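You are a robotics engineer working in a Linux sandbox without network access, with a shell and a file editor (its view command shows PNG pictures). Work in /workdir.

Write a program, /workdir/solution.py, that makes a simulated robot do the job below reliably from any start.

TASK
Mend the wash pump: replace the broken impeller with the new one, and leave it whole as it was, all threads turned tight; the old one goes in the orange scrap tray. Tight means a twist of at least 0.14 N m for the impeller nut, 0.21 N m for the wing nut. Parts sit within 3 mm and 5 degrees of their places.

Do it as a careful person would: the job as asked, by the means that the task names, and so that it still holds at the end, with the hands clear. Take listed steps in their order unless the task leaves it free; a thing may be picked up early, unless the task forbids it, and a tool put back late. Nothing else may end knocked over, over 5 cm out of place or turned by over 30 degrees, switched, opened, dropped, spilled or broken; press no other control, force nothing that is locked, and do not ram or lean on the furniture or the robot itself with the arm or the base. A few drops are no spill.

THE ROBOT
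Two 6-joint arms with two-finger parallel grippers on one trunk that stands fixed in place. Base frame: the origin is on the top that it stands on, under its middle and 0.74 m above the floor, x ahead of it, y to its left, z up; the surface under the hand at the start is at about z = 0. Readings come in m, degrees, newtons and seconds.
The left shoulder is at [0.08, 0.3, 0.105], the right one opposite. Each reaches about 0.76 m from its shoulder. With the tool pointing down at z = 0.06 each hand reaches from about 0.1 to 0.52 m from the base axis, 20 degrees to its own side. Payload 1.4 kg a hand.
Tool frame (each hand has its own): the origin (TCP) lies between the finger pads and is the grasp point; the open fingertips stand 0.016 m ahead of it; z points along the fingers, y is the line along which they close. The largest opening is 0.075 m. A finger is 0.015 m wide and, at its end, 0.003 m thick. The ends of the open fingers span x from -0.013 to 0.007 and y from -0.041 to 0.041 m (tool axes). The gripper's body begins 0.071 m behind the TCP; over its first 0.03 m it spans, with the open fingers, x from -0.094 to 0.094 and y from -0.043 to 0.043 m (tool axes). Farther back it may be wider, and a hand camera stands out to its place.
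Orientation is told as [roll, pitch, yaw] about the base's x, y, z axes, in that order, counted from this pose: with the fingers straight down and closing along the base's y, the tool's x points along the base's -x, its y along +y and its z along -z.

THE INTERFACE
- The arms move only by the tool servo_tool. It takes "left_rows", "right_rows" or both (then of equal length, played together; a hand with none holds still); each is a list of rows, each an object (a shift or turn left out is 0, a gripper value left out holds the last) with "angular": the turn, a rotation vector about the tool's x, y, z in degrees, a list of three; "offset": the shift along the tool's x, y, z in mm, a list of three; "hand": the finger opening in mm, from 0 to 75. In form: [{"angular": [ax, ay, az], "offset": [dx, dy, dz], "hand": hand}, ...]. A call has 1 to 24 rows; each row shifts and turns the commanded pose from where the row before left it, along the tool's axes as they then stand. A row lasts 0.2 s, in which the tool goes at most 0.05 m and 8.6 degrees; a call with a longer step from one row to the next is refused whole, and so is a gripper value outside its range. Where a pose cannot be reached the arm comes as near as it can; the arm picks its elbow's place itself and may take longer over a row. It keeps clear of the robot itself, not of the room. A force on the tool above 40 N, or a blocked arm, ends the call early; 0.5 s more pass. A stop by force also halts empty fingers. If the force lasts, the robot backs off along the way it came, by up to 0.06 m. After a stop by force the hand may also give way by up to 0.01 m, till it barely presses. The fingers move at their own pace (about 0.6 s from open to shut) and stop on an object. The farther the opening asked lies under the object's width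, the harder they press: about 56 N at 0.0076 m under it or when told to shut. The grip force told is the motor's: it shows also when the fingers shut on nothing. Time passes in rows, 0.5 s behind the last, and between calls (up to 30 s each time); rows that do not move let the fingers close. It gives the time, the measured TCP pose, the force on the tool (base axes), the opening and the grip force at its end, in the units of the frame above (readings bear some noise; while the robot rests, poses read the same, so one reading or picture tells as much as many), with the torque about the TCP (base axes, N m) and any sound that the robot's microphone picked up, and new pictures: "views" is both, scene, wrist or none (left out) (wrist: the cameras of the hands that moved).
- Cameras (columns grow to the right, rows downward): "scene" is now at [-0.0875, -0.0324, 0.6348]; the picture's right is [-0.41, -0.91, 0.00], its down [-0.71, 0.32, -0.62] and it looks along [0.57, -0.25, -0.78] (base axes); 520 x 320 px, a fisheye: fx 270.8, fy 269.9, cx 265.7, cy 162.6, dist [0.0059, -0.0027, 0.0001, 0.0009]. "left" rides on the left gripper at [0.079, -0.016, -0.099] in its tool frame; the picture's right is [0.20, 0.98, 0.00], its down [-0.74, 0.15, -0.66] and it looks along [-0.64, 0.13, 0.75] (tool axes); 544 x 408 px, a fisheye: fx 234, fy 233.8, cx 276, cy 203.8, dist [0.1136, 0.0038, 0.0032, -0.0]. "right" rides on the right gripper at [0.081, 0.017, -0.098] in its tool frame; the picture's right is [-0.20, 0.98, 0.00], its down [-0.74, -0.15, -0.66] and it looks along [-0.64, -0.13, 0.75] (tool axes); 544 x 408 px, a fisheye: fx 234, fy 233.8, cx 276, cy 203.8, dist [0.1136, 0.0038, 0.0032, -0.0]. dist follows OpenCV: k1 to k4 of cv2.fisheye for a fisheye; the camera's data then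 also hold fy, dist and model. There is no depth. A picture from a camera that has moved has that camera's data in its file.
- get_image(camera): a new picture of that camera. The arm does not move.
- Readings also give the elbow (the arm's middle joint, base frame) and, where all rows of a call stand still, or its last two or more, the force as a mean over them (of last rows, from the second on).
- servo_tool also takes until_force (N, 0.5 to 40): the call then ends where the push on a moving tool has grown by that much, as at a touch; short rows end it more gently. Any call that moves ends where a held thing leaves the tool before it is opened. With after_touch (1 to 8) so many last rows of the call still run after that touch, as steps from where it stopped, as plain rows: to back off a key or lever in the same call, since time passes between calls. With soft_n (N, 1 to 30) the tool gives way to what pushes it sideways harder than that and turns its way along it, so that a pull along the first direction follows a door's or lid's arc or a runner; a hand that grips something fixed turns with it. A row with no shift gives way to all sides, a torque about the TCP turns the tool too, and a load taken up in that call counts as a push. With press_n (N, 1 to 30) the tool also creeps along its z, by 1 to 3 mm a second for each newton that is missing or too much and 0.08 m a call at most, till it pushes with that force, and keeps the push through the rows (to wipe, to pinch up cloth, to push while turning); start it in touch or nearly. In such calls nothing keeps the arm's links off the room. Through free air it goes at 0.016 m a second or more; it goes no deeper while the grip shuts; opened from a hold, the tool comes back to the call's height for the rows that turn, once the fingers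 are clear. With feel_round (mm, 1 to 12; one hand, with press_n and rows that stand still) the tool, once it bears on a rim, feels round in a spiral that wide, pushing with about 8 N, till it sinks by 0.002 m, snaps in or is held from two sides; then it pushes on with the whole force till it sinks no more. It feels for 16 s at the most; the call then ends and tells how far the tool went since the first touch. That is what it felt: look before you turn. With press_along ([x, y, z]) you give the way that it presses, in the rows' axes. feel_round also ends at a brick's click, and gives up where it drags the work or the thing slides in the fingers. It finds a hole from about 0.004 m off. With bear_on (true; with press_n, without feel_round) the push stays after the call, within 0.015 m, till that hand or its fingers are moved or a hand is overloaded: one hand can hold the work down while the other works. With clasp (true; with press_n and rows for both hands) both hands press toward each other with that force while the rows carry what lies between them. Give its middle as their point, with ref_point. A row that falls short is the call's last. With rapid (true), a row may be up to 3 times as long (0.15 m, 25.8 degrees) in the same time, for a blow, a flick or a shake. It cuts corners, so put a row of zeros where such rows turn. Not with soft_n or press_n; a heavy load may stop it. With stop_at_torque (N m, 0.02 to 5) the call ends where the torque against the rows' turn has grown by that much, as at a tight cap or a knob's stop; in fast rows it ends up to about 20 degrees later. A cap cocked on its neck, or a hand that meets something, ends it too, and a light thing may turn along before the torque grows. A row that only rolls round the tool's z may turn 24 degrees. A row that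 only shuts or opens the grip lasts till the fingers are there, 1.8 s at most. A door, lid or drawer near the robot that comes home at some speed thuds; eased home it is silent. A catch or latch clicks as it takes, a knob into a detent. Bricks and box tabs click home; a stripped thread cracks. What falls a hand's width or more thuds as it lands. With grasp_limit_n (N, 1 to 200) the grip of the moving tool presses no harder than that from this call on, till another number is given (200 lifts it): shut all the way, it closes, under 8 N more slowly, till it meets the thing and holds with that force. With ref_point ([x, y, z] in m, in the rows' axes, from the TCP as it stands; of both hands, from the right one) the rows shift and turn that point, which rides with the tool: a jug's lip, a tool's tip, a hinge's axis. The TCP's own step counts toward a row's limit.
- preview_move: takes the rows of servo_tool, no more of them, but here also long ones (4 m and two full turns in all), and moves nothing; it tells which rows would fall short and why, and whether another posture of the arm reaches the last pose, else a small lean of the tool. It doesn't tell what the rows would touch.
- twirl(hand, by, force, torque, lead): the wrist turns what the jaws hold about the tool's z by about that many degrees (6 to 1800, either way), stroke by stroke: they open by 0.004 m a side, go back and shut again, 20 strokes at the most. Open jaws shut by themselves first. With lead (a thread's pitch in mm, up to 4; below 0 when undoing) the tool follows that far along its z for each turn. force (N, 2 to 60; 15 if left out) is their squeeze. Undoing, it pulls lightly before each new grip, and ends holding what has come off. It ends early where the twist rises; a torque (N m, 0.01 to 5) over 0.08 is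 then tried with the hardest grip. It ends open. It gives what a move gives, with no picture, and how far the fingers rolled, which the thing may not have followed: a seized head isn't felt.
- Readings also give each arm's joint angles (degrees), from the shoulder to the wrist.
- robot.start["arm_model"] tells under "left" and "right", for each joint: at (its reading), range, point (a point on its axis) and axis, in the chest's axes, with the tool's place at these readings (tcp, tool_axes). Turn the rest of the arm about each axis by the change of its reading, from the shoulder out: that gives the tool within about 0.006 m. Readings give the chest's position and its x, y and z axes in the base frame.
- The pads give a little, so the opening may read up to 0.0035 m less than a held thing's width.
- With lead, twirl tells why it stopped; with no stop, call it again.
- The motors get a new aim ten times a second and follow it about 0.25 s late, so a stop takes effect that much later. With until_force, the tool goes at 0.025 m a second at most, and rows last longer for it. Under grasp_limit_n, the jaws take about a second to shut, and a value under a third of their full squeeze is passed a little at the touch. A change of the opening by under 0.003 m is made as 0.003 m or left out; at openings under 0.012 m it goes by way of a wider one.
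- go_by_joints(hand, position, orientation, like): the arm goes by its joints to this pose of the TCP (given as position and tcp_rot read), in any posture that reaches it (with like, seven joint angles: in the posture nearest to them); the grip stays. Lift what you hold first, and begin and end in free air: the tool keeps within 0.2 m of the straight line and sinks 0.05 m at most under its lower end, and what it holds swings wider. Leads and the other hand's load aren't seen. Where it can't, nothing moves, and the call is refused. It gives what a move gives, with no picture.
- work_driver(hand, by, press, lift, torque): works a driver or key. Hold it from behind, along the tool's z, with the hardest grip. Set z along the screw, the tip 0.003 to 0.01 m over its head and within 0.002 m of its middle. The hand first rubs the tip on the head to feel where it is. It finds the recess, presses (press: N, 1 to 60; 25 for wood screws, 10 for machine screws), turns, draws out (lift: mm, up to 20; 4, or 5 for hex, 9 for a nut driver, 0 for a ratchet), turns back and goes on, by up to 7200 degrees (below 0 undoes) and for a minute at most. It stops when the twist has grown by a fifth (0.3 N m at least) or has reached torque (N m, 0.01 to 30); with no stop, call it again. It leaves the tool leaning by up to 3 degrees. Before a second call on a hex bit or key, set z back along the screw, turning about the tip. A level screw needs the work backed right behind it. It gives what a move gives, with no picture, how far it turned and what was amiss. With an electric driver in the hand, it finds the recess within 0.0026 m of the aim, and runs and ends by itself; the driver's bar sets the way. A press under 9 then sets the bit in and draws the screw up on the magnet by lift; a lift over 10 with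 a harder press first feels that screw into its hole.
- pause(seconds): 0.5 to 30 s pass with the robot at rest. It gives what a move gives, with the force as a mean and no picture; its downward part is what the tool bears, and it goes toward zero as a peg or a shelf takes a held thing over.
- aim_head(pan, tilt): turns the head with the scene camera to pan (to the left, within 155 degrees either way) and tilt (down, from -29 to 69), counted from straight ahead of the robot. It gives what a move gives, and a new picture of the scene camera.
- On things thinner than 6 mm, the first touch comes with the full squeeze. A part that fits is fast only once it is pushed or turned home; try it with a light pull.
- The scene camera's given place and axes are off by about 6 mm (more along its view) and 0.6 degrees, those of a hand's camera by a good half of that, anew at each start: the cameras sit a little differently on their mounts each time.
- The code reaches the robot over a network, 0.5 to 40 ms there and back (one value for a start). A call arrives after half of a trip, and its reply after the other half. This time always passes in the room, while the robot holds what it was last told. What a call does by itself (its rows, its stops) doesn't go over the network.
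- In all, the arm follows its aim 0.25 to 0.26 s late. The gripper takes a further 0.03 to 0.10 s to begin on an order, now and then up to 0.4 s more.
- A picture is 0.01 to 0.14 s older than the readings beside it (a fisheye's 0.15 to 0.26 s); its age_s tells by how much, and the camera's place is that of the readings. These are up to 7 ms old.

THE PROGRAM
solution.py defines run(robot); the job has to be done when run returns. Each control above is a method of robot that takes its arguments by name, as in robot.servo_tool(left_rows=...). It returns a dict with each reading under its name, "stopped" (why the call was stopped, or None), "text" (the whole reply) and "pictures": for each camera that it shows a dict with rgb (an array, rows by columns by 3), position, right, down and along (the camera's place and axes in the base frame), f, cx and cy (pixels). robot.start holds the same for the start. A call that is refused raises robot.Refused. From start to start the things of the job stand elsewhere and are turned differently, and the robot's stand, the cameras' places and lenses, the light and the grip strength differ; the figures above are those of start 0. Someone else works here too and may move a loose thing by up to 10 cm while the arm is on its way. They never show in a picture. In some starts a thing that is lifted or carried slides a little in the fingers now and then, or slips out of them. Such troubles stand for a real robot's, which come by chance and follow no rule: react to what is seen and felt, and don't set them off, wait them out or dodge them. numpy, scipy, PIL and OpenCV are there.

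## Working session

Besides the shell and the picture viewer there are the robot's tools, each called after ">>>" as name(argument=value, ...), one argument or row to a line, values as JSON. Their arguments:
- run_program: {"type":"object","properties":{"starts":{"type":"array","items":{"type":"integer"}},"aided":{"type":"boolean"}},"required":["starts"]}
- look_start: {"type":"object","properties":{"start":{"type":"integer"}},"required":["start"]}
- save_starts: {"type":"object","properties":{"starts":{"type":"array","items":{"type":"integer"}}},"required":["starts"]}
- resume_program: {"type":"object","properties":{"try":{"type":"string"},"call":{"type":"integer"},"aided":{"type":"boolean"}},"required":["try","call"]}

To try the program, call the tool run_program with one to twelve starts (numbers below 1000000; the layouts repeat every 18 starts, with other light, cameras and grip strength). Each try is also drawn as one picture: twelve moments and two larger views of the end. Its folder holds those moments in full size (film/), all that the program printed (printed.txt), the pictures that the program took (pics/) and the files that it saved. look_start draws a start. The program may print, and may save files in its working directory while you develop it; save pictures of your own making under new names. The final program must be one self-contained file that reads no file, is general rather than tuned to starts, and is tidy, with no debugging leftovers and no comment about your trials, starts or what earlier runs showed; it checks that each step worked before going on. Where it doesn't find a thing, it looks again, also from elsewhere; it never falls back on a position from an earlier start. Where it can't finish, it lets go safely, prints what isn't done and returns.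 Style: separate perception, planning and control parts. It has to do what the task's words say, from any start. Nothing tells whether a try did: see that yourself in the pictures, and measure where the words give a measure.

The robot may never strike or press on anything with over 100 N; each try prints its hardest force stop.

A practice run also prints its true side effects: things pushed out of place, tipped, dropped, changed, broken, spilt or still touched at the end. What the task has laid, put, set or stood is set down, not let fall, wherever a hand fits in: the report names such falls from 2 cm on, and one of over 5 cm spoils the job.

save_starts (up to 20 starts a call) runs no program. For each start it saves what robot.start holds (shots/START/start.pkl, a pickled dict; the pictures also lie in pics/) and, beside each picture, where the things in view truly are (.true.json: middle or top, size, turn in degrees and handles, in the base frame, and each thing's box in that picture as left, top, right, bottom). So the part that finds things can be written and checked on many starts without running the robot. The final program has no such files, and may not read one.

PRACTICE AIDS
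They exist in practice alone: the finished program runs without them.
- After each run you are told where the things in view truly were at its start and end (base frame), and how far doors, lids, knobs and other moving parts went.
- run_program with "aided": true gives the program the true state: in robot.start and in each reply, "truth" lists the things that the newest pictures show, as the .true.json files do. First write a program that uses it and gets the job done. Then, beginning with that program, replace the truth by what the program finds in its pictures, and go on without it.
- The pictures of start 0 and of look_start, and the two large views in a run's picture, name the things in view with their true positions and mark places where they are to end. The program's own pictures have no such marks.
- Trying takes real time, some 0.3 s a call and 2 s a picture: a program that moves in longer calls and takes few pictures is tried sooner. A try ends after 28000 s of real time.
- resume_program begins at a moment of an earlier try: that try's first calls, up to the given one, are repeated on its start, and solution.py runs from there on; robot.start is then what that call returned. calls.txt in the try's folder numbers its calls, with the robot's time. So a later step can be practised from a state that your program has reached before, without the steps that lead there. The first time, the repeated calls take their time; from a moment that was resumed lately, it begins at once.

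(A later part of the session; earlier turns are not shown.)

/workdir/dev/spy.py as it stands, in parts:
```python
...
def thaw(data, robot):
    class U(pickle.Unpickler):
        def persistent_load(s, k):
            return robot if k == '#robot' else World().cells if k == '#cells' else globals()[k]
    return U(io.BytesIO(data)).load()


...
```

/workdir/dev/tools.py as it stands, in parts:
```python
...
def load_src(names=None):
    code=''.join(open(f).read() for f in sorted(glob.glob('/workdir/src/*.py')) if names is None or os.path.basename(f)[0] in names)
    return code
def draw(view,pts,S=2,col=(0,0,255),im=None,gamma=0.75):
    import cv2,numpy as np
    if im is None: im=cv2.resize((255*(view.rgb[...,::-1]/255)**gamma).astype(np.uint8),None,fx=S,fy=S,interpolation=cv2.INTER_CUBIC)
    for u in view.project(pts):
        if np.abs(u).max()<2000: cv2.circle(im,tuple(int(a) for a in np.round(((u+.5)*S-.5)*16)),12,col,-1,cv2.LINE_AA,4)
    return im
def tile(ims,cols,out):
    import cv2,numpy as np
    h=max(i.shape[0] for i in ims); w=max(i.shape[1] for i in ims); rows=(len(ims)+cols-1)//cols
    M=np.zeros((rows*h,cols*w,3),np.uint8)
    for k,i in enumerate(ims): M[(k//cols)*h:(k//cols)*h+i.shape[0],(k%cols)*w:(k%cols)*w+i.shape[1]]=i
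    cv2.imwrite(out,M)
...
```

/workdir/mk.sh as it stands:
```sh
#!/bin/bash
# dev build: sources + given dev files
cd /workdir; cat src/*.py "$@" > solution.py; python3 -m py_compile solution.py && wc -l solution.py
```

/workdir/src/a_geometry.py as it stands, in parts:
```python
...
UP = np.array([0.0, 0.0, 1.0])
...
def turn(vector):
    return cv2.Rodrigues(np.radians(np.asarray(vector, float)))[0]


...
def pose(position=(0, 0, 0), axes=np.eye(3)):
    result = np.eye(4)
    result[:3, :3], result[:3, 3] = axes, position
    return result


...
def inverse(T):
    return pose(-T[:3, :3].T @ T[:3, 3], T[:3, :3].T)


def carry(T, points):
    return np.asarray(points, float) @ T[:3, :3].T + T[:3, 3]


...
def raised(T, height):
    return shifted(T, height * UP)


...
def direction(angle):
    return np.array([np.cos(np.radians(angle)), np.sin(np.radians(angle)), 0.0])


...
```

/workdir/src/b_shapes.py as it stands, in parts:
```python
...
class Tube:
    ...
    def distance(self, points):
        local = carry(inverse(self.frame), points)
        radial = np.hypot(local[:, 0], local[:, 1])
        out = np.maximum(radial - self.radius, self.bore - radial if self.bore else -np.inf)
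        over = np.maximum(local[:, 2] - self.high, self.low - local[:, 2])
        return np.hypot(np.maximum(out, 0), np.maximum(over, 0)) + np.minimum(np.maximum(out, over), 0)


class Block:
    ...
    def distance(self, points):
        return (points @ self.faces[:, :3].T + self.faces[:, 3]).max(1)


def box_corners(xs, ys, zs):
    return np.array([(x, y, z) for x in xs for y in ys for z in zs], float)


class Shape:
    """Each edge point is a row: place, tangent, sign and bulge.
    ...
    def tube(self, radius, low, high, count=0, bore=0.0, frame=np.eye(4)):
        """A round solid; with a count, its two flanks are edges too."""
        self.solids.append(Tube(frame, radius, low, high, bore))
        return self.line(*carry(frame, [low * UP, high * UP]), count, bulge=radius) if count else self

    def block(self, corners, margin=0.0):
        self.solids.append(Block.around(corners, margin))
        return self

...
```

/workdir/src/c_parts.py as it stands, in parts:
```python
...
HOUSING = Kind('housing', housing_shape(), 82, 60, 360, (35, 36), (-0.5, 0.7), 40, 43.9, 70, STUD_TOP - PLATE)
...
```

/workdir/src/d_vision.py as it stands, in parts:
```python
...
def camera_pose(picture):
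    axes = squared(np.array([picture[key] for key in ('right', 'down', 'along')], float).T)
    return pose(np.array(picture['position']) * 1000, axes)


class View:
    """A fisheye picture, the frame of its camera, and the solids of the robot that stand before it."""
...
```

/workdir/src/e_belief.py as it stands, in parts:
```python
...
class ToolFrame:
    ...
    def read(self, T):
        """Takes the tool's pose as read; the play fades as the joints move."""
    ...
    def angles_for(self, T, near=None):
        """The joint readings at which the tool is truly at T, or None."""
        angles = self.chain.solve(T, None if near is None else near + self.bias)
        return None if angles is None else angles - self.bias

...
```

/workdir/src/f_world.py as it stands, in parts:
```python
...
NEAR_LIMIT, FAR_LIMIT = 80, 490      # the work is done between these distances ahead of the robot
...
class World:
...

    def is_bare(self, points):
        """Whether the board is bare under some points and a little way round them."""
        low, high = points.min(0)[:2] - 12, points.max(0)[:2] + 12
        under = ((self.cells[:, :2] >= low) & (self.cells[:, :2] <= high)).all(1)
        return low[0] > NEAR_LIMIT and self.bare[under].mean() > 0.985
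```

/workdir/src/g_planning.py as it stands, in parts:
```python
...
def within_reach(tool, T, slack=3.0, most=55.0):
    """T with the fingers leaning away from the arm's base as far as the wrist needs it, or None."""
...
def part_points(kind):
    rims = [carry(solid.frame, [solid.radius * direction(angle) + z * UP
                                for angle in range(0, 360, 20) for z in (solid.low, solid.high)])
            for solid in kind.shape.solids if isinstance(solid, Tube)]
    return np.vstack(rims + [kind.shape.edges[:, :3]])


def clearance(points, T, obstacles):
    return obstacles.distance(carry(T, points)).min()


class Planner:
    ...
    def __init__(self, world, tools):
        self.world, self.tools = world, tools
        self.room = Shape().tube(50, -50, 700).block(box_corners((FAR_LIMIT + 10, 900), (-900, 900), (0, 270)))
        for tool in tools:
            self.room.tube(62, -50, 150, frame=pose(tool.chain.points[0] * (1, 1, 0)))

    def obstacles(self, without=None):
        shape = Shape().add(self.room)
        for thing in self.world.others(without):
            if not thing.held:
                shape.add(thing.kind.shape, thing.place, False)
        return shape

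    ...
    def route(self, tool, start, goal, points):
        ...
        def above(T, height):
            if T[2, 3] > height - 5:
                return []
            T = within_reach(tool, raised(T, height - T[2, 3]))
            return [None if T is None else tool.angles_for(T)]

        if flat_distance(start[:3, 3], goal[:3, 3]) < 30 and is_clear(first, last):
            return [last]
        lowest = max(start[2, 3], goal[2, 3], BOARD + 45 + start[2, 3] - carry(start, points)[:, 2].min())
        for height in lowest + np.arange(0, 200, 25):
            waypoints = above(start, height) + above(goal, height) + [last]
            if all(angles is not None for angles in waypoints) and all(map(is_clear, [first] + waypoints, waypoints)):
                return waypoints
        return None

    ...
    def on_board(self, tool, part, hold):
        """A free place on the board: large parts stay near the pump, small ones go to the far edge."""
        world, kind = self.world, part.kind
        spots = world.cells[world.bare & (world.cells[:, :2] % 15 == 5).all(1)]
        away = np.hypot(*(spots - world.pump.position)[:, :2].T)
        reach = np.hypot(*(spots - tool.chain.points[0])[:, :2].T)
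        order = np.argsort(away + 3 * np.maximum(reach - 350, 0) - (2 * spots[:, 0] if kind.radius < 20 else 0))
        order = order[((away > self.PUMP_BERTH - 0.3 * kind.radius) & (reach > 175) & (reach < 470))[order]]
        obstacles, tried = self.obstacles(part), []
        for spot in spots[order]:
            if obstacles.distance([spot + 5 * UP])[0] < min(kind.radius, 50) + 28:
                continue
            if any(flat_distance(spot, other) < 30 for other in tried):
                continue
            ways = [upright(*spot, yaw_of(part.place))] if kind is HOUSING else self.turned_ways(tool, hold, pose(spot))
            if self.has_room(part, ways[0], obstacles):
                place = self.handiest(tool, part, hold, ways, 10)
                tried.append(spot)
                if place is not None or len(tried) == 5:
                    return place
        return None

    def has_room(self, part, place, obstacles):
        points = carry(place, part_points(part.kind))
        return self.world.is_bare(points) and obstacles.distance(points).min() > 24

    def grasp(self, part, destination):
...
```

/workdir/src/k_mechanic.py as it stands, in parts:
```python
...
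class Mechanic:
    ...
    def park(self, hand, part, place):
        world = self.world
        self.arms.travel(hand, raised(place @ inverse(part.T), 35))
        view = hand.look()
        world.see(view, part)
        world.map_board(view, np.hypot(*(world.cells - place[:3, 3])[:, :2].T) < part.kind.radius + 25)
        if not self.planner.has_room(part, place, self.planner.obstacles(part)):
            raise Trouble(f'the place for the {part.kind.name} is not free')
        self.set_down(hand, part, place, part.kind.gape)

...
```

View /workdir/runs/009_start5/film.png

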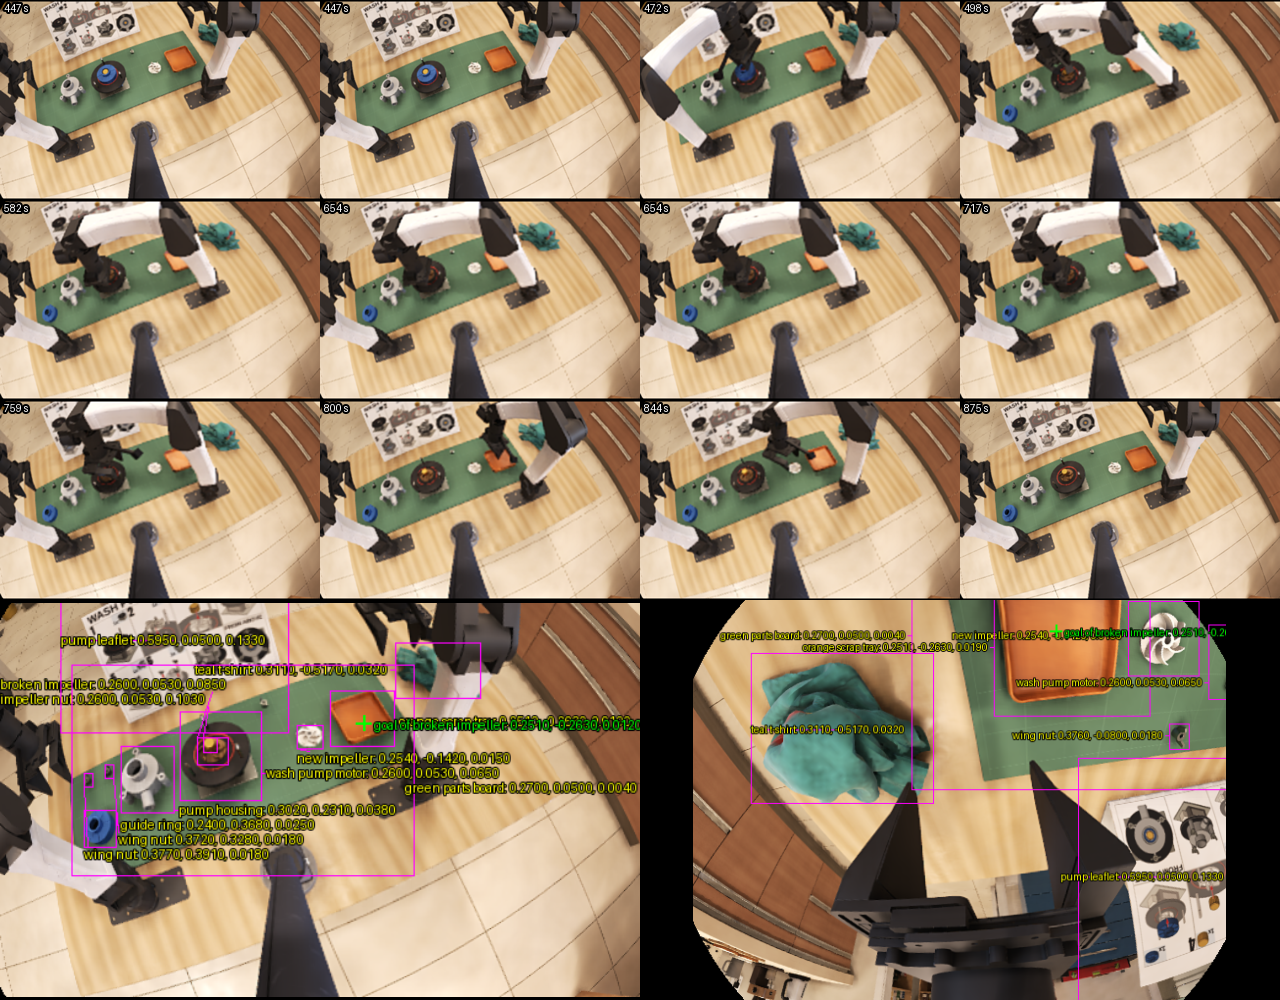

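```bash
cd /workdir && python3 - <<'E'
s=open('src/g_planning.py').read()
s=s.replace("""        self.room = Shape().tube(50, -50, 700).block(box_corners((FAR_LIMIT + 10, 900), (-900, 900), (0, 270)))
""","""        beyond = [(x, y, z) for x, z in ((FAR_LIMIT, 0), (FAR_LIMIT + 110, 270), (900, 270), (900, 0)) for y in (-900, 900)]
        self.room = Shape().tube(50, -50, 700).block(beyond)
""")
s=s.replace("""            if T[2, 3] > height - 5:
                return []
            T = within_reach(tool, raised(T, height - T[2, 3]))
            return [None if T is None else tool.angles_for(T)]
""","""            lifts = np.linspace(0, height - T[2, 3], int(np.ceil((height - T[2, 3] - 5) / 54)) + 1)[1:]
            poses = [within_reach(tool, raised(T, lift)) for lift in lifts]
            return [None if each is None else tool.angles_for(each) for each in poses]
""")
s=s.replace("waypoints = above(start, height) + above(goal, height) + [last]","waypoints = above(start, height) + above(goal, height)[::-1] + [last]")
open('src/g_planning.py','w').write(s)
E
(for n in 5 0 1 3 4 6 12 14 15; do echo "== $n"; HALT=1 python3 dev/fake.py $n 2>&1 | tail -4; done > /tmp/fa.txt &
for n in 2 7 8 9 10 11 13 16 17; do echo "== $n"; HALT=1 python3 dev/fake.py $n 2>&1 | tail -4; done > /tmp/fb.txt; wait); cat /tmp/fa.txt /tmp/fb.txt
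```

```text
== 5
Trying to set down the wing nut: the place for the wing nut is not free.
Trying to set down the wing nut: the place for the wing nut is not free.
Not done: take off the wing nut; take off the wing nut; take off the wing nut; take off the housing; take off the guide ring; take off the impeller nut; put the old impeller in the tray; fit the new impeller; fit the impeller nut; fit the guide ring; fit the housing; fit the wing nut; fit the wing nut; fit the wing nut; take the hands away.
t 216 calls 121 cpu 6
== 0
Trying to set down the wing nut: the place for the wing nut is not free.
Trying to set down the wing nut: the place for the wing nut is not free.
Not done: take off the wing nut; take off the wing nut; take off the wing nut; take off the housing; take off the guide ring; take off the impeller nut; put the old impeller in the tray; fit the new impeller; fit the impeller nut; fit the guide ring; fit the housing; fit the wing nut; fit the wing nut; fit the wing nut; take the hands away.
t 207 calls 116 cpu 6
== 1
Trying to set down the wing nut: the place for the wing nut is not free.
Trying to set down the wing nut: the place for the wing nut is not free.
Not done: take off the wing nut; take off the wing nut; take off the housing; take off the guide ring; take off the impeller nut; put the old impeller in the tray; fit the new impeller; fit the impeller nut; fit the guide ring; fit the housing; fit the wing nut; fit the wing nut; fit the wing nut; take the hands away.
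t 326 calls 172 cpu 7
== 3
Trying to set down the wing nut: the place for the wing nut is not free.
Trying to set down the wing nut: the place for the wing nut is not free.
Not done: take off the wing nut; take off the housing; take off the guide ring; take off the impeller nut; put the old impeller in the tray; fit the new impeller; fit the impeller nut; fit the guide ring; fit the housing; fit the wing nut; fit the wing nut; fit the wing nut; take the hands away.
t 444 calls 233 cpu 8
== 4
Trying to set down the wing nut: the place for the wing nut is not free.
Trying to set down the wing nut: the place for the wing nut is not free.
Not done: take off the wing nut; take off the wing nut; take off the housing; take off the guide ring; take off the impeller nut; put the old impeller in the tray; fit the new impeller; fit the impeller nut; fit the guide ring; fit the housing; fit the wing nut; fit the wing nut; fit the wing nut; take the hands away.
t 330 calls 176 cpu 7
== 6
Trying to set down the wing nut: the place for the wing nut is not free.
Trying to set down the wing nut: the place for the wing nut is not free.
Not done: take off the wing nut; take off the wing nut; take off the housing; take off the guide ring; take off the impeller nut; put the old impeller in the tray; fit the new impeller; fit the impeller nut; fit the guide ring; fit the housing; fit the wing nut; fit the wing nut; fit the wing nut; take the hands away.
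t 327 calls 172 cpu 7
== 12
Trying to set down the wing nut: the place for the wing nut is not free.
Trying to set down the wing nut: the place for the wing nut is not free.
Not done: take off the wing nut; take off the wing nut; take off the wing nut; take off the housing; take off the guide ring; take off the impeller nut; put the old impeller in the tray; fit the new impeller; fit the impeller nut; fit the guide ring; fit the housing; fit the wing nut; fit the wing nut; fit the wing nut; take the hands away.
t 212 calls 120 cpu 5
== 14
Trying to set down the wing nut: the place for the wing nut is not free.
Trying to set down the wing nut: the place for the wing nut is not free.
Not done: take off the wing nut; take off the wing nut; take off the housing; take off the guide ring; take off the impeller nut; put the old impeller in the tray; fit the new impeller; fit the impeller nut; fit the guide ring; fit the housing; fit the wing nut; fit the wing nut; fit the wing nut; take the hands away.
t 324 calls 174 cpu 7
== 15
Trying to set down the wing nut: the place for the wing nut is not free.
Trying to set down the wing nut: the place for the wing nut is not free.
Not done: take off the wing nut; take off the wing nut; take off the wing nut; take off the housing; take off the guide ring; take off the impeller nut; put the old impeller in the tray; fit the new impeller; fit the impeller nut; fit the guide ring; fit the housing; fit the wing nut; fit the wing nut; fit the wing nut; take the hands away.
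t 216 calls 121 cpu 6
== 2
Trying to set down the wing nut: the place for the wing nut is not free.
Trying to set down the wing nut: the place for the wing nut is not free.
Not done: take off the wing nut; take off the housing; take off the guide ring; take off the impeller nut; put the old impeller in the tray; fit the new impeller; fit the impeller nut; fit the guide ring; fit the housing; fit the wing nut; fit the wing nut; fit the wing nut; take the hands away.
t 447 calls 233 cpu 9
== 7
Trying to set down the wing nut: the place for the wing nut is not free.
Trying to set down the wing nut: the place for the wing nut is not free.
Not done: take off the wing nut; take off the housing; take off the guide ring; take off the impeller nut; put the old impeller in the tray; fit the new impeller; fit the impeller nut; fit the guide ring; fit the housing; fit the wing nut; fit the wing nut; fit the wing nut; take the hands away.
t 447 calls 233 cpu 9
== 8
Trying to set down the wing nut: the place for the wing nut is not free.
Trying to set down the wing nut: the place for the wing nut is not free.
Not done: take off the wing nut; take off the wing nut; take off the housing; take off the guide ring; take off the impeller nut; put the old impeller in the tray; fit the new impeller; fit the impeller nut; fit the guide ring; fit the housing; fit the wing nut; fit the wing nut; fit the wing nut; take the hands away.
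t 325 calls 174 cpu 7
== 9
Trying to set down the wing nut: the place for the wing nut is not free.
Trying to set down the wing nut: the place for the wing nut is not free.
Not done: take off the wing nut; take off the wing nut; take off the housing; take off the guide ring; take off the impeller nut; put the old impeller in the tray; fit the new impeller; fit the impeller nut; fit the guide ring; fit the housing; fit the wing nut; fit the wing nut; fit the wing nut; take the hands away.
t 330 calls 176 cpu 7
== 10
Trying to set down the wing nut: the place for the wing nut is not free.
Trying to set down the wing nut: the place for the wing nut is not free.
Not done: take off the wing nut; take off the wing nut; take off the housing; take off the guide ring; take off the impeller nut; put the old impeller in the tray; fit the new impeller; fit the impeller nut; fit the guide ring; fit the housing; fit the wing nut; fit the wing nut; fit the wing nut; take the hands away.
t 327 calls 174 cpu 7
== 11
Trying to set down the wing nut: the place for the wing nut is not free.
Trying to set down the wing nut: the place for the wing nut is not free.
Not done: take off the wing nut; take off the wing nut; take off the housing; take off the guide ring; take off the impeller nut; put the old impeller in the tray; fit the new impeller; fit the impeller nut; fit the guide ring; fit the housing; fit the wing nut; fit the wing nut; fit the wing nut; take the hands away.
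t 327 calls 172 cpu 7
== 13
Trying to set down the wing nut: the place for the wing nut is not free.
Trying to set down the wing nut: the place for the wing nut is not free.
Not done: take off the wing nut; take off the wing nut; take off the wing nut; take off the housing; take off the guide ring; take off the impeller nut; put the old impeller in the tray; fit the new impeller; fit the impeller nut; fit the guide ring; fit the housing; fit the wing nut; fit the wing nut; fit the wing nut; take the hands away.
t 210 calls 120 cpu 5
== 16
Trying to set down the wing nut: the place for the wing nut is not free.
Trying to set down the wing nut: the place for the wing nut is not free.
Not done: take off the wing nut; take off the wing nut; take off the wing nut; take off the housing; take off the guide ring; take off the impeller nut; put the old impeller in the tray; fit the new impeller; fit the impeller nut; fit the guide ring; fit the housing; fit the wing nut; fit the wing nut; fit the wing nut; take the hands away.
t 216 calls 121 cpu 6
== 17
Trying to set down the wing nut: the place for the wing nut is not free.
Trying to set down the wing nut: the place for the wing nut is not free.
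Not done: take off the wing nut; take off the wing nut; take off the housing; take off the guide ring; take off the impeller nut; put the old impeller in the tray; fit the new impeller; fit the impeller nut; fit the guide ring; fit the housing; fit the wing nut; fit the wing nut; fit the wing nut; take the hands away.
t 321 calls 171 cpu 7
```

```bash
cd /workdir && python3 - <<'E'
s=open('src/g_planning.py').read()
s=s.replace("""            if self.has_room(part, ways[0], obstacles):
""","""            if self.has_room(part, ways[0], obstacles, 18):
""")
s=s.replace("""    def has_room(self, part, place, obstacles):
        points = carry(place, part_points(part.kind))
        return self.world.is_bare(points) and obstacles.distance(points).min() > 24
""","""    def has_room(self, part, place, obstacles, margin):
        rim = [part.kind.radius * direction(angle) for angle in range(0, 360, 15)]
        points = carry(place, part_points(HOUSING) if part.kind is HOUSING else rim)
        return self.world.is_bare(points, margin) and obstacles.distance(points).min() > margin + 6
""")
open('src/g_planning.py','w').write(s)
s=open('src/f_world.py').read()
s=s.replace("def is_bare(self, points):","def is_bare(self, points, margin):").replace("points.min(0)[:2] - 12, points.max(0)[:2] + 12","points.min(0)[:2] - margin, points.max(0)[:2] + margin")
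open('src/f_world.py','w').write(s)
s=open('src/k_mechanic.py').read()
s=s.replace("self.planner.has_room(part, place, self.planner.obstacles(part))","self.planner.has_room(part, place, self.planner.obstacles(part), 5)")
open('src/k_mechanic.py','w').write(s)
E
cat > dev/fakeall.sh <<'E'
#!/bin/bash
cd /workdir
f(){ for n in "$@"; do echo "== $n $(HALT=1 python3 dev/fake.py $n 2>&1 | cut -c1-110 | uniq | tail -4 | tr '\n' '|')"; done; }
(f 0 1 3 4 5 6 12 14 15 > /tmp/fa.txt & f 2 7 8 9 10 11 13 16 17 > /tmp/fb.txt; wait); cat /tmp/fa.txt /tmp/fb.txt
E
chmod +x dev/fakeall.sh; dev/fakeall.sh
```

```text
== 0 The pump is mended.|t 1145 calls 637 cpu 19|
== 1 The pump is mended.|t 1175 calls 641 cpu 20|
== 3 The pump is mended.|t 1186 calls 648 cpu 21|
== 4 The pump is mended.|t 1193 calls 650 cpu 22|
== 5 The pump is mended.|t 1156 calls 639 cpu 18|
== 6 The pump is mended.|t 1176 calls 641 cpu 20|
== 12 The pump is mended.|t 1146 calls 641 cpu 17|
== 14 The pump is mended.|t 1179 calls 646 cpu 19|
== 15 noroute [208.63 512.27 184.96] [138. -25.  57.] 55.00000000088019 -76.5042667192042|stopped on purpose|t 608 calls 323 cpu 13|
== 2 The pump is mended.|t 1191 calls 648 cpu 21|
== 7 The pump is mended.|t 1188 calls 648 cpu 21|
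== 8 The pump is mended.|t 1170 calls 642 cpu 20|
== 9 The pump is mended.|t 1188 calls 649 cpu 21|
== 10 The pump is mended.|t 1181 calls 647 cpu 20|
== 11 The pump is mended.|t 1178 calls 641 cpu 20|
== 13 The pump is mended.|t 1182 calls 646 cpu 20|
== 16 The pump is mended.|t 1162 calls 643 cpu 18|
== 17 The pump is mended.|t 1169 calls 639 cpu 19|
```

```bash
cd /workdir && for n in 0 1 3 4 5 6 11 12 13 14 15 16; do echo "== $n"; grep -a "plan " /tmp/fake$n/trace.txt | sed 's/   plan //; s/ -> on_board/ B/; s/ -> on_pump/ P/; s/ -> in_tray/ T/; s/ yaw / /; s/ pitch / p/; s/ [0-9.]*s$//; s/wing nut/W/; s/impeller nut/cap/; s/guide ring/ring/; s/ impeller//; s/left/L/; s/right/R/' | tr '\n' ';'; echo; done
```

```text
== 0
W B: R 0 p-0;W B: R 65 p-0;W B: R -245 p-0;housing B: R 45 p4;ring B: R 30 p-0;cap B: R -60 p-0;old T: R 0 p-0;new P: R -16 p-0;cap P: R -26 p-0;ring P: R -24 p-0;housing P: R 65 p4;W P: R -10 p-0;W P: R 1 p-0;W P: R 11 p-0;
== 1
W B: L 35 p6;W B: L -260 p-0;W B: R -210 p-0;housing B: L -56 p11;ring B: L -26 p-0;cap B: L -161 p-0;old T: R 11 p-0;new P: R 7 p-0;cap P: L 1 p-0;ring P: L -6 p-0;housing P: L -33 p11;W P: R 24 p-0;W P: L -15 p-0;W P: L -24 p6;
== 3
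W B: R -255 p6;W B: L -190 p-0;W B: R 40 p-0;housing B: L -56 p11;ring B: L -26 p-0;cap B: R -49 p-0;old T: R 11 p-0;new P: R 13 p-0;cap P: R 1 p-0;ring P: L -11 p-0;housing P: L -33 p11;W P: R 14 p-0;W P: L -24 p-0;W P: R 24 p6;
== 4
W B: L -220 p6;W B: L 25 p-0;W B: R 75 p-0;housing B: L -56 p11;ring B: L -26 p-0;cap B: L -161 p-0;old T: R 11 p-0;new P: R -212 p-0;cap P: L 1 p-0;ring P: L -6 p-0;housing P: L -33 p11;W P: R 24 p-0;W P: L -15 p-0;W P: L -24 p6;
== 5
W B: L -185 p2;W B: L 60 p-0;W B: L -250 p-0;housing B: L -51 p6;ring B: L -36 p-0;cap B: L -156 p-0;old T: R -15 p-0;new P: R 39 p-0;cap P: L 11 p-0;ring P: L 10 p-0;housing P: L -23 p6;W P: L 1 p-0;W P: L -10 p-0;W P: L -20 p2;
== 6
W B: L 30 p6;W B: L -265 p-0;W B: R -215 p-0;housing B: L -56 p11;ring B: L -26 p-0;cap B: L -161 p-0;old T: R 11 p-0;new P: R 61 p-0;cap P: L 1 p-0;ring P: L -6 p-0;housing P: L -33 p11;W P: R 24 p-0;W P: L -15 p-0;W P: L -24 p6;
== 11
W B: L 25 p6;W B: L 90 p-0;W B: R -220 p-0;housing B: L -56 p11;ring B: L -26 p-0;cap B: L -161 p-0;old T: R 11 p-0;new P: R -228 p-0;cap P: L 1 p-0;ring P: L -6 p-0;housing P: L -33 p11;W P: R 24 p-0;W P: L -15 p-0;W P: L -24 p6;
== 12
W B: R 60 p-0;W B: R -235 p-0;W B: R -185 p-0;housing B: R 45 p4;ring B: R 30 p-0;cap B: R -60 p-0;old T: R -0 p-0;new P: R -32 p-0;cap P: R -20 p-0;ring P: R 5 p-0;housing P: R 65 p4;W P: R -10 p-0;W P: R 1 p-0;W P: R 11 p-0;
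== 13
W B: R -265 p2;W B: R -200 p-0;W B: R 30 p-0;housing B: R 51 p6;ring B: L -165 p-0;cap B: R -54 p-0;old T: R 6 p-0;new P: R -39 p-0;cap P: R -31 p-0;ring P: L -27 p-0;housing P: R 67 p6;W P: R -2 p-0;W P: R 9 p-0;W P: R 19 p2;
== 14
W B: L -230 p6;W B: L 15 p-0;W B: R 65 p-0;housing B: L -56 p11;ring B: L -26 p-0;cap B: L -161 p-0;old T: R 11 p-0;new P: R 31 p-0;cap P: L 1 p-0;ring P: L -6 p-0;housing P: L -33 p11;W P: R 24 p-0;W P: L -15 p-0;W P: L -24 p6;
== 15
W B: L -195 p2;W B: L 50 p-0;W B: L -260 p-0;housing B: L -51 p6;ring B: L -36 p-0;cap B: L -156 p-0;old T: R -15 p-0;new P: L -77 p-0;
== 16
W B: L 20 p2;W B: L 85 p-0;W B: L -225 p-0;housing B: L -51 p6;ring B: L -36 p-0;cap B: L -156 p-0;old T: R -15 p-0;new P: R 27 p-0;cap P: L 11 p-0;ring P: L 10 p-0;housing P: L -23 p6;W P: L 1 p-0;W P: L -10 p-0;W P: L -20 p2;
```

```bash
cd /workdir && HALT=1 python3 dev/fake.py 15; cat > /tmp/nr.py <<'E'
import sys; sys.path.insert(0,'/workdir/dev'); from tools import *
exec(load_src()+open('/workdir/dev/spy.py').read())
d,start,goal,points,side=pickle.load(open('/tmp/noroute.pkl','rb'))
job=thaw(d,None); p=job.arms.planner; tool=[t for t in p.tools if t.camera_side==side][0]
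first,last=tool.angles_for(start,tool.angles),tool.angles_for(goal); print(first,last,tool.chain.limits.T)
ob=p.obstacles()
print([clearance(points,T,ob) for T in (start,goal)])
for t in job.world.things: print(t.kind.name,t.position)
for h in (60,80,100,120,140,165,190,215,240,265,290):
    for T in (goal,):
        W=within_reach(tool,raised(T,h-T[2,3])); print(h,None if W is None else (tool.angles_for(W),clearance(points,W,ob),carry(W,points)[np.argmin(ob.distance(carry(W,points)))]))
E
python3 /tmp/nr.py
```

```text
noroute [208.63 512.27 184.96] [138. -25.  57.] 55.00000000088019 -76.5042667192042
stopped on purpose
t 608 calls 323 cpu 14
[-54.99   3.7   86.34  84.96  90.     0.  ] [76.51 24.75 89.84 65.41 90.    0.  ] [[-148.  -88.    2.  -88.    2. -118.]
 [ 173.  118.  175.   88.  178.  118.]]
[np.float64(142.20114041274627), np.float64(14.402455667284968)]
motor [260.  50.   8.]
scrap tray [ 206. -212.    8.]
new impeller [138. -25.   8.]
housing [260. 215.  -4.]
guide ring [260. 335.  -4.]
impeller nut [380. 365.  -4.]
old impeller [ 206. -212.   -0.]
wing nut [380. 185.  -4.]
wing nut [380. 245.  -4.]
wing nut [380. 305.  -4.]
60 (array([76.51, 24.62, 89.33, 66.05, 90.  ,  0.  ]), np.float64(14.402455667284968), array([ 52.51, -37.29, 210.  ]))
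80 (array([76.51, 23.99, 85.64, 70.36, 90.  ,  0.  ]), np.float64(14.402455667284968), array([ 52.51, -37.29, 230.  ]))
100 (array([76.51, 23.7 , 81.51, 74.79, 90.  ,  0.  ]), np.float64(14.402455667284968), array([ 52.51, -37.29, 250.  ]))
120 (array([76.51, 23.77, 76.87, 79.36, 90.  ,  0.  ]), np.float64(14.402455667284968), array([ 52.51, -37.29, 270.  ]))
140 (array([76.51, 24.25, 71.62, 84.13, 90.  ,  0.  ]), np.float64(14.402455667284968), array([ 52.51, -37.29, 290.  ]))
165 (array([76.51, 20.77, 70.14, 84.83, 90.  ,  0.  ]), np.float64(6.007529255465748), array([ 49.74, -25.75, 313.96]))
190 (array([76.51, 17.12, 68.9 , 84.84, 90.  ,  0.  ]), np.float64(-1.7104784720806663), array([ 46.6 , -12.67, 336.7 ]))
215 (array([76.51, 13.92, 67.15, 84.89, 90.  ,  0.  ]), np.float64(-6.4980265811408415), array([ 43.5 ,   0.24, 358.27]))
240 (array([76.51, 11.17, 64.93, 84.94, 90.  ,  0.  ]), np.float64(-7.640659156283661), array([ 41.05,  10.47, 371.63]))
265 (array([76.51,  8.84, 62.33, 84.93, 90.  ,  0.  ]), np.float64(-7.642614294753201), array([ 41.08,  10.31, 363.75]))
290 (array([76.51,  6.96, 59.3 , 84.91, 90.  ,  0.  ]), np.float64(-7.625116353149892), array([ 41.49,   8.63, 363.75]))
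```

```bash
cd /workdir && ls runs/010_start15/pics; python3 - <<'E'
import sys; sys.path.insert(0,'/workdir/dev'); from tools import *
exec(load_src())
L=pickle.load(open('runs/010_start15/log.pkl','rb')); ims=[]
for e in L:
    p=e['r'].get('pictures',{}).get('scene')
    if p is None or e['n']==0: continue
    v=View(p,None,Shape()); back=inverse(camera_pose(p)); print(e['n'],e['kw'],p['position'])
    pts=np.array([r*direction(a)+z*UP for r,z in ((50,0),(25,0),(25,100),(25,200),(25,300)) for a in range(0,360,10)])
    ims.append(draw(v,carry(back,pts)))
tile(ims[:2],1,'v/a.png')
E
```

```text
000_left.json
000_left.png
000_right.json
000_right.png
000_scene.json
000_scene.png
001_scene.json
001_scene.png
002_scene.json
002_scene.png
003_scene.json
003_scene.png
004_scene.json
004_scene.png
1 {'pan': 0, 'tilt': 62} [-0.0928  0.      0.6212]
2 {'pan': -40, 'tilt': 56} [-0.1031 -0.0479  0.6285]
3 {'pan': 40, 'tilt': 56} [-0.103   0.0477  0.6286]
4 {'pan': -60, 'tilt': 50} [-0.1197 -0.0699  0.6365]
```

View /workdir/v/a.png

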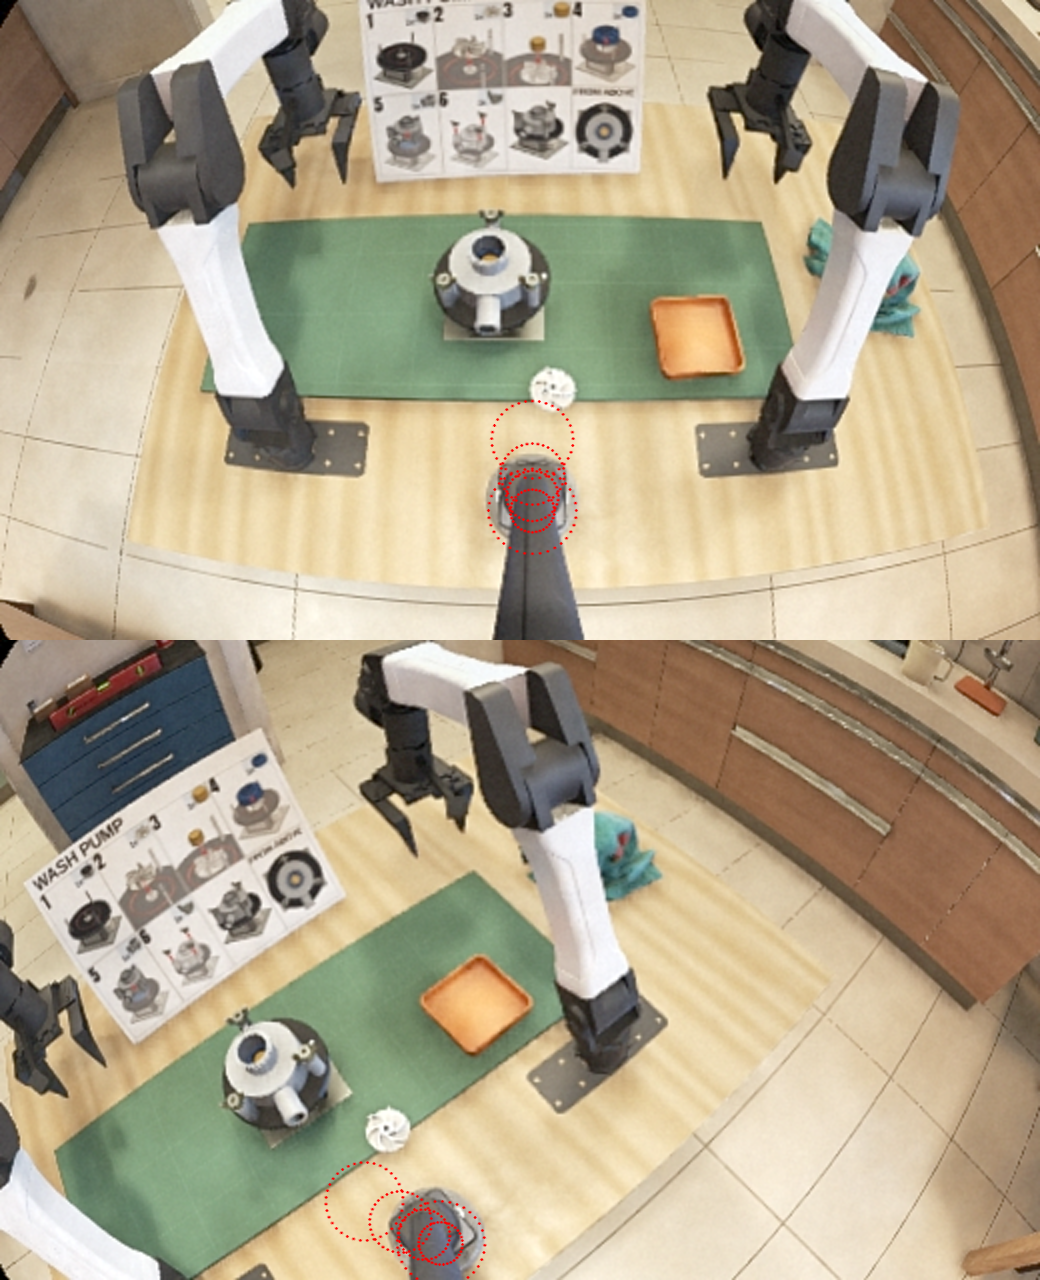

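```bash
cd /workdir && python3 - <<'E'
s=open('src/g_planning.py').read()
s=s.replace("self.room = Shape().tube(50, -50, 700).block(beyond)","self.room = Shape().block(beyond).tube(50, -50, 100).tube(38, 0, 700, frame=pose(axes=turn((0, -10, 0))))")
open('src/g_planning.py','w').write(s)
E
HALT=1 python3 dev/fake.py 15; ./mk.sh dev/spy.py
```

```text
The pump is mended.
t 1159 calls 640 cpu 18
2106 solution.py
```

>>> run_program(
  starts=[5,1,0,6],
  aided=true,
)

```text
start 5: the program ran to its end; ended at 504 s after 254 calls; force stops 0; side effects: wp guide is still touched; picture: runs/011_start5/film.png
truly, at the start (base frame, m): new impeller middle [0.254, -0.142, 0.015], turned -99.0 degrees; guide ring middle [0.26, 0.05, 0.091], turned -90.0 degrees; pump housing middle [0.253, 0.05, 0.104], turned -90.0 degrees; wing nut middle [0.32, 0.05, 0.12], turned -90.0 degrees; wing nut middle [0.226, 0.099, 0.12], turned -90.0 degrees; wing nut middle [0.226, 0.001, 0.12], turned -90.0 degrees; scrap top [0.25, -0.26, 0.012], turned -90.0 degrees; orange scrap tray middle [0.25, -0.26, 0.019], turned -90.0 degrees; teal t-shirt middle [0.311, -0.517, 0.032], its own corners (two of the hem, then the upper outer ends) [[0.315, -0.596, 0.001], [0.307, -0.524, 0.001], [0.409, -0.468, 0.001], [0.234, -0.572, 0.001]], the middle of its top edge [0.333, -0.433, 0.005], 21% lying open; wash pump motor middle [0.26, 0.05, 0.065], turned -90.0 degrees; green parts board middle [0.27, 0.05, 0.004], turned -90.0 degrees; pump leaflet middle [0.595, 0.05, 0.133], turned -90.0 degrees
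truly, at the end (base frame, m): new impeller middle [0.254, -0.142, 0.015], turned -99.0 degrees; guide ring middle [0.198, 0.523, 0.162], turned 2.0 degrees; pump housing middle [0.248, 0.22, 0.038], turned -90.0 degrees; impeller nut middle [0.26, 0.05, 0.099], turned -90.0 degrees; wing nut middle [0.371, 0.192, 0.018], turned -37.0 degrees; wing nut middle [0.374, 0.254, 0.018], turned -28.0 degrees; broken impeller middle [0.26, 0.05, 0.085], turned -90.0 degrees; scrap top [0.25, -0.26, 0.012], turned -90.0 degrees; teal t-shirt middle [0.311, -0.517, 0.032], its own corners (two of the hem, then the upper outer ends) [[0.315, -0.596, 0.001], [0.307, -0.524, 0.001], [0.409, -0.468, 0.001], [0.234, -0.572, 0.001]], the middle of its top edge [0.333, -0.433, 0.005], 21% lying open; orange scrap tray middle [0.25, -0.26, 0.019], turned -90.0 degrees
Trying to take off the guide ring: the place for the guide ring is not free.
Trying to take off the guide ring: the place for the guide ring is not free.
Trying to take off the guide ring: the place for the guide ring is not free.
Trying to take off the guide ring: the place for the guide ring is not free.
Trying to take off the guide ring: the place for the guide ring is not free.
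Trying to take off the guide ring: the guide ring cannot be brought to its place.
Trying to set down the guide ring: the guide ring cannot be brought to its place.
Trying to set down the guide ring: the guide ring cannot be brought to its place.
Trying to set down the guide ring: the guide ring cannot be brought to its place.
Trying to set down the guide ring: the guide ring cannot be brought to its place.
Trying to set down the guide ring: the guide ring cannot be brought to its place.
Trying to set down the guide ring: the guide ring cannot be brought to its place.
Not done: take off the guide ring; take off the impeller nut; put the old impeller in the tray; fit the new impeller; fit the impeller nut; fit the guide ring; fit the housing; fit the wing nut; fit the wing nut; fit the wing nut; take the hands away.
t 504 calls 254 cpu 36

start 1: the program ran to its end; ended at 502 s after 254 calls; force stops 0; side effects: wp guide is still touched; picture: runs/011_start1/film.png
truly, at the start (base frame, m): new impeller middle [0.136, -0.203, 0.015], turned -54.0 degrees; guide ring middle [0.26, 0.0, 0.091], turned -90.0 degrees; pump housing middle [0.253, 0.0, 0.104], turned -90.0 degrees; wing nut middle [0.32, 0.0, 0.12], turned -90.0 degrees; wing nut middle [0.226, 0.049, 0.12], turned -90.0 degrees; wing nut middle [0.226, -0.049, 0.12], turned -90.0 degrees; scrap top [0.25, -0.31, 0.012], turned -90.0 degrees; orange scrap tray middle [0.25, -0.31, 0.019], turned -90.0 degrees; teal t-shirt middle [0.311, -0.567, 0.032], its own corners (two of the hem, then the upper outer ends) [[0.315, -0.646, 0.001], [0.307, -0.574, 0.001], [0.409, -0.518, 0.001], [0.234, -0.622, 0.001]], the middle of its top edge [0.333, -0.483, 0.005], 21% lying open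; wash pump motor middle [0.26, 0.0, 0.065], turned -90.0 degrees; green parts board middle [0.27, 0.0, 0.004], turned -90.0 degrees; pump leaflet middle [0.595, 0.0, 0.133], turned -90.0 degrees
truly, at the end (base frame, m): new impeller middle [0.136, -0.203, 0.015], turned -54.0 degrees; guide ring middle [0.192, 0.523, 0.162], turned -69.0 degrees; pump housing middle [0.244, 0.171, 0.038], turned -90.0 degrees; impeller nut middle [0.26, 0.0, 0.099], turned -90.0 degrees; wing nut middle [0.37, 0.162, 0.018], turned -54.0 degrees; broken impeller middle [0.26, 0.0, 0.085], turned -90.0 degrees; scrap top [0.25, -0.31, 0.012], turned -90.0 degrees; teal t-shirt middle [0.311, -0.567, 0.032], its own corners (two of the hem, then the upper outer ends) [[0.315, -0.646, 0.001], [0.307, -0.574, 0.001], [0.409, -0.518, 0.001], [0.234, -0.622, 0.001]], the middle of its top edge [0.333, -0.483, 0.005], 21% lying open; orange scrap tray middle [0.25, -0.31, 0.019], turned -90.0 degrees
Trying to take off the guide ring: the place for the guide ring is not free.
Trying to take off the guide ring: the place for the guide ring is not free.
Trying to take off the guide ring: the place for the guide ring is not free.
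Trying to take off the guide ring: the place for the guide ring is not free.
Trying to take off the guide ring: the guide ring cannot be brought to its place.
Trying to take off the guide ring: the guide ring cannot be brought to its place.
Trying to set down the guide ring: the guide ring cannot be brought to its place.
Trying to set down the guide ring: the guide ring cannot be brought to its place.
Trying to set down the guide ring: the guide ring cannot be brought to its place.
Trying to set down the guide ring: the guide ring cannot be brought to its place.
Trying to set down the guide ring: the guide ring cannot be brought to its place.
Trying to set down the guide ring: the guide ring cannot be brought to its place.
Not done: take off the guide ring; take off the impeller nut; put the old impeller in the tray; fit the new impeller; fit the impeller nut; fit the guide ring; fit the housing; fit the wing nut; fit the wing nut; fit the wing nut; take the hands away.
t 502 calls 254 cpu 37

start 0: the program ran to its end; ended at 519 s after 265 calls; force stops 0; side effects: wp guide is still touched; picture: runs/011_start0/film.png
truly, at the start (base frame, m): new impeller middle [0.222, -0.261, 0.015], turned 57.0 degrees; guide ring middle [0.26, -0.1, 0.091], turned -90.0 degrees; pump housing middle [0.253, -0.1, 0.104], turned -90.0 degrees; wing nut middle [0.32, -0.1, 0.12], turned -90.0 degrees; wing nut middle [0.226, -0.051, 0.12], turned -90.0 degrees; wing nut middle [0.226, -0.149, 0.12], turned -90.0 degrees; scrap top [0.229, -0.386, 0.012], turned 171.0 degrees; orange scrap tray middle [0.229, -0.386, 0.019], turned 171.0 degrees; wash pump motor middle [0.26, -0.1, 0.065], turned -90.0 degrees; pump leaflet middle [0.602, -0.124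, 0.133], turned -90.0 degrees; green parts board middle [0.27, -0.1, 0.004], turned -90.0 degrees; teal t-shirt middle [0.311, -0.667, 0.032], its own corners (two of the hem, then the upper outer ends) [[0.315, -0.746, 0.001], [0.307, -0.674, 0.001], [0.409, -0.618, 0.001], [0.234, -0.722, 0.001]], the middle of its top edge [0.333, -0.583, 0.005], 21% lying open
truly, at the end (base frame, m): new impeller middle [0.222, -0.261, 0.015], turned 58.0 degrees; guide ring middle [0.189, 0.519, 0.163], turned 30.0 degrees; pump housing middle [0.229, 0.067, 0.038], turned -90.0 degrees; impeller nut middle [0.26, -0.1, 0.099], turned -90.0 degrees; wing nut middle [0.389, -0.228, 0.018], turned -9.0 degrees; wing nut middle [0.39, -0.289, 0.018], turned -20.0 degrees; wing nut middle [0.389, -0.35, 0.018], turned -8.0 degrees; broken impeller middle [0.26, -0.1, 0.085], turned -90.0 degrees; scrap top [0.229, -0.386, 0.012], turned 171.0 degrees; orange scrap tray middle [0.229, -0.386, 0.019], turned 171.0 degrees; teal t-shirt middle [0.311, -0.667, 0.032], its own corners (two of the hem, then the upper outer ends) [[0.315, -0.746, 0.001], [0.307, -0.674, 0.001], [0.409, -0.618, 0.001], [0.234, -0.722, 0.001]], the middle of its top edge [0.333, -0.583, 0.005], 21% lying open; wash pump motor middle [0.26, -0.1, 0.065], turned -90.0 degrees
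Trying to take off the guide ring: the place for the guide ring is not free.
Trying to take off the guide ring: the place for the guide ring is not free.
Trying to take off the guide ring: the place for the guide ring is not free.
Trying to take off the guide ring: the place for the guide ring is not free.
Trying to take off the guide ring: the place for the guide ring is not free.
Trying to take off the guide ring: the place for the guide ring is not free.
Trying to set down the guide ring: the guide ring cannot be brought to its place.
Trying to set down the guide ring: the guide ring cannot be brought to its place.
Trying to set down the guide ring: the guide ring cannot be brought to its place.
Trying to set down the guide ring: the guide ring cannot be brought to its place.
Trying to set down the guide ring: the guide ring cannot be brought to its place.
Trying to set down the guide ring: the guide ring cannot be brought to its place.
Not done: take off the guide ring; take off the impeller nut; put the old impeller in the tray; fit the new impeller; fit the impeller nut; fit the guide ring; fit the housing; fit the wing nut; fit the wing nut; fit the wing nut; take the hands away.
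t 519 calls 265 cpu 39

start 6: the program ran to its end; ended at 516 s after 255 calls; force stops 0; side effects: wp guide is still touched; picture: runs/011_start6/film.png
truly, at the start (base frame, m): new impeller middle [0.103, -0.129, 0.011], turned -145.0 degrees; guide ring middle [0.26, 0.0, 0.091], turned -90.0 degrees; pump housing middle [0.253, 0.0, 0.104], turned -90.0 degrees; wing nut middle [0.32, 0.0, 0.12], turned -90.0 degrees; wing nut middle [0.226, 0.049, 0.12], turned -90.0 degrees; wing nut middle [0.226, -0.049, 0.12], turned -90.0 degrees; scrap top [0.246, -0.258, 0.012], turned -8.0 degrees; orange scrap tray middle [0.246, -0.258, 0.019], turned -8.0 degrees; teal t-shirt middle [0.311, -0.567, 0.032], its own corners (two of the hem, then the upper outer ends) [[0.315, -0.646, 0.001], [0.307, -0.574, 0.001], [0.409, -0.518, 0.001], [0.234, -0.622, 0.001]], the middle of its top edge [0.333, -0.483, 0.005], 21% lying open; wash pump motor middle [0.26, 0.0, 0.065], turned -90.0 degrees; green parts board middle [0.27, 0.0, 0.004], turned -90.0 degrees; pump leaflet middle [0.595, 0.0, 0.133], turned -90.0 degrees
truly, at the end (base frame, m): new impeller middle [0.103, -0.129, 0.011], turned -145.0 degrees; guide ring middle [0.217, 0.519, 0.165], turned -8.0 degrees; pump housing middle [0.251, 0.173, 0.038], turned -90.0 degrees; impeller nut middle [0.26, 0.0, 0.099], turned -90.0 degrees; wing nut middle [0.374, 0.141, 0.018], turned -43.0 degrees; broken impeller middle [0.26, 0.0, 0.085], turned -90.0 degrees; scrap top [0.246, -0.258, 0.012], turned -8.0 degrees; teal t-shirt middle [0.311, -0.567, 0.032], its own corners (two of the hem, then the upper outer ends) [[0.315, -0.646, 0.001], [0.307, -0.574, 0.001],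 [0.409, -0.518, 0.001], [0.234, -0.622, 0.001]], the middle of its top edge [0.333, -0.483, 0.005], 21% lying open; orange scrap tray middle [0.246, -0.258, 0.019], turned -8.0 degrees
Trying to take off the guide ring: the place for the guide ring is not free.
Trying to take off the guide ring: the place for the guide ring is not free.
Trying to take off the guide ring: the place for the guide ring is not free.
Trying to take off the guide ring: the place for the guide ring is not free.
Trying to take off the guide ring: the guide ring cannot be brought to its place.
Trying to take off the guide ring: the guide ring cannot be brought to its place.
Trying to set down the guide ring: the guide ring cannot be brought to its place.
Trying to set down the guide ring: the guide ring cannot be brought to its place.
Trying to set down the guide ring: the guide ring cannot be brought to its place.
Trying to set down the guide ring: the guide ring cannot be brought to its place.
Trying to set down the guide ring: the guide ring cannot be brought to its place.
Trying to set down the guide ring: the guide ring cannot be brought to its place.
Not done: take off the guide ring; take off the impeller nut; put the old impeller in the tray; fit the new impeller; fit the impeller nut; fit the guide ring; fit the housing; fit the wing nut; fit the wing nut; fit the wing nut; take the hands away.
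t 516 calls 255 cpu 37
```

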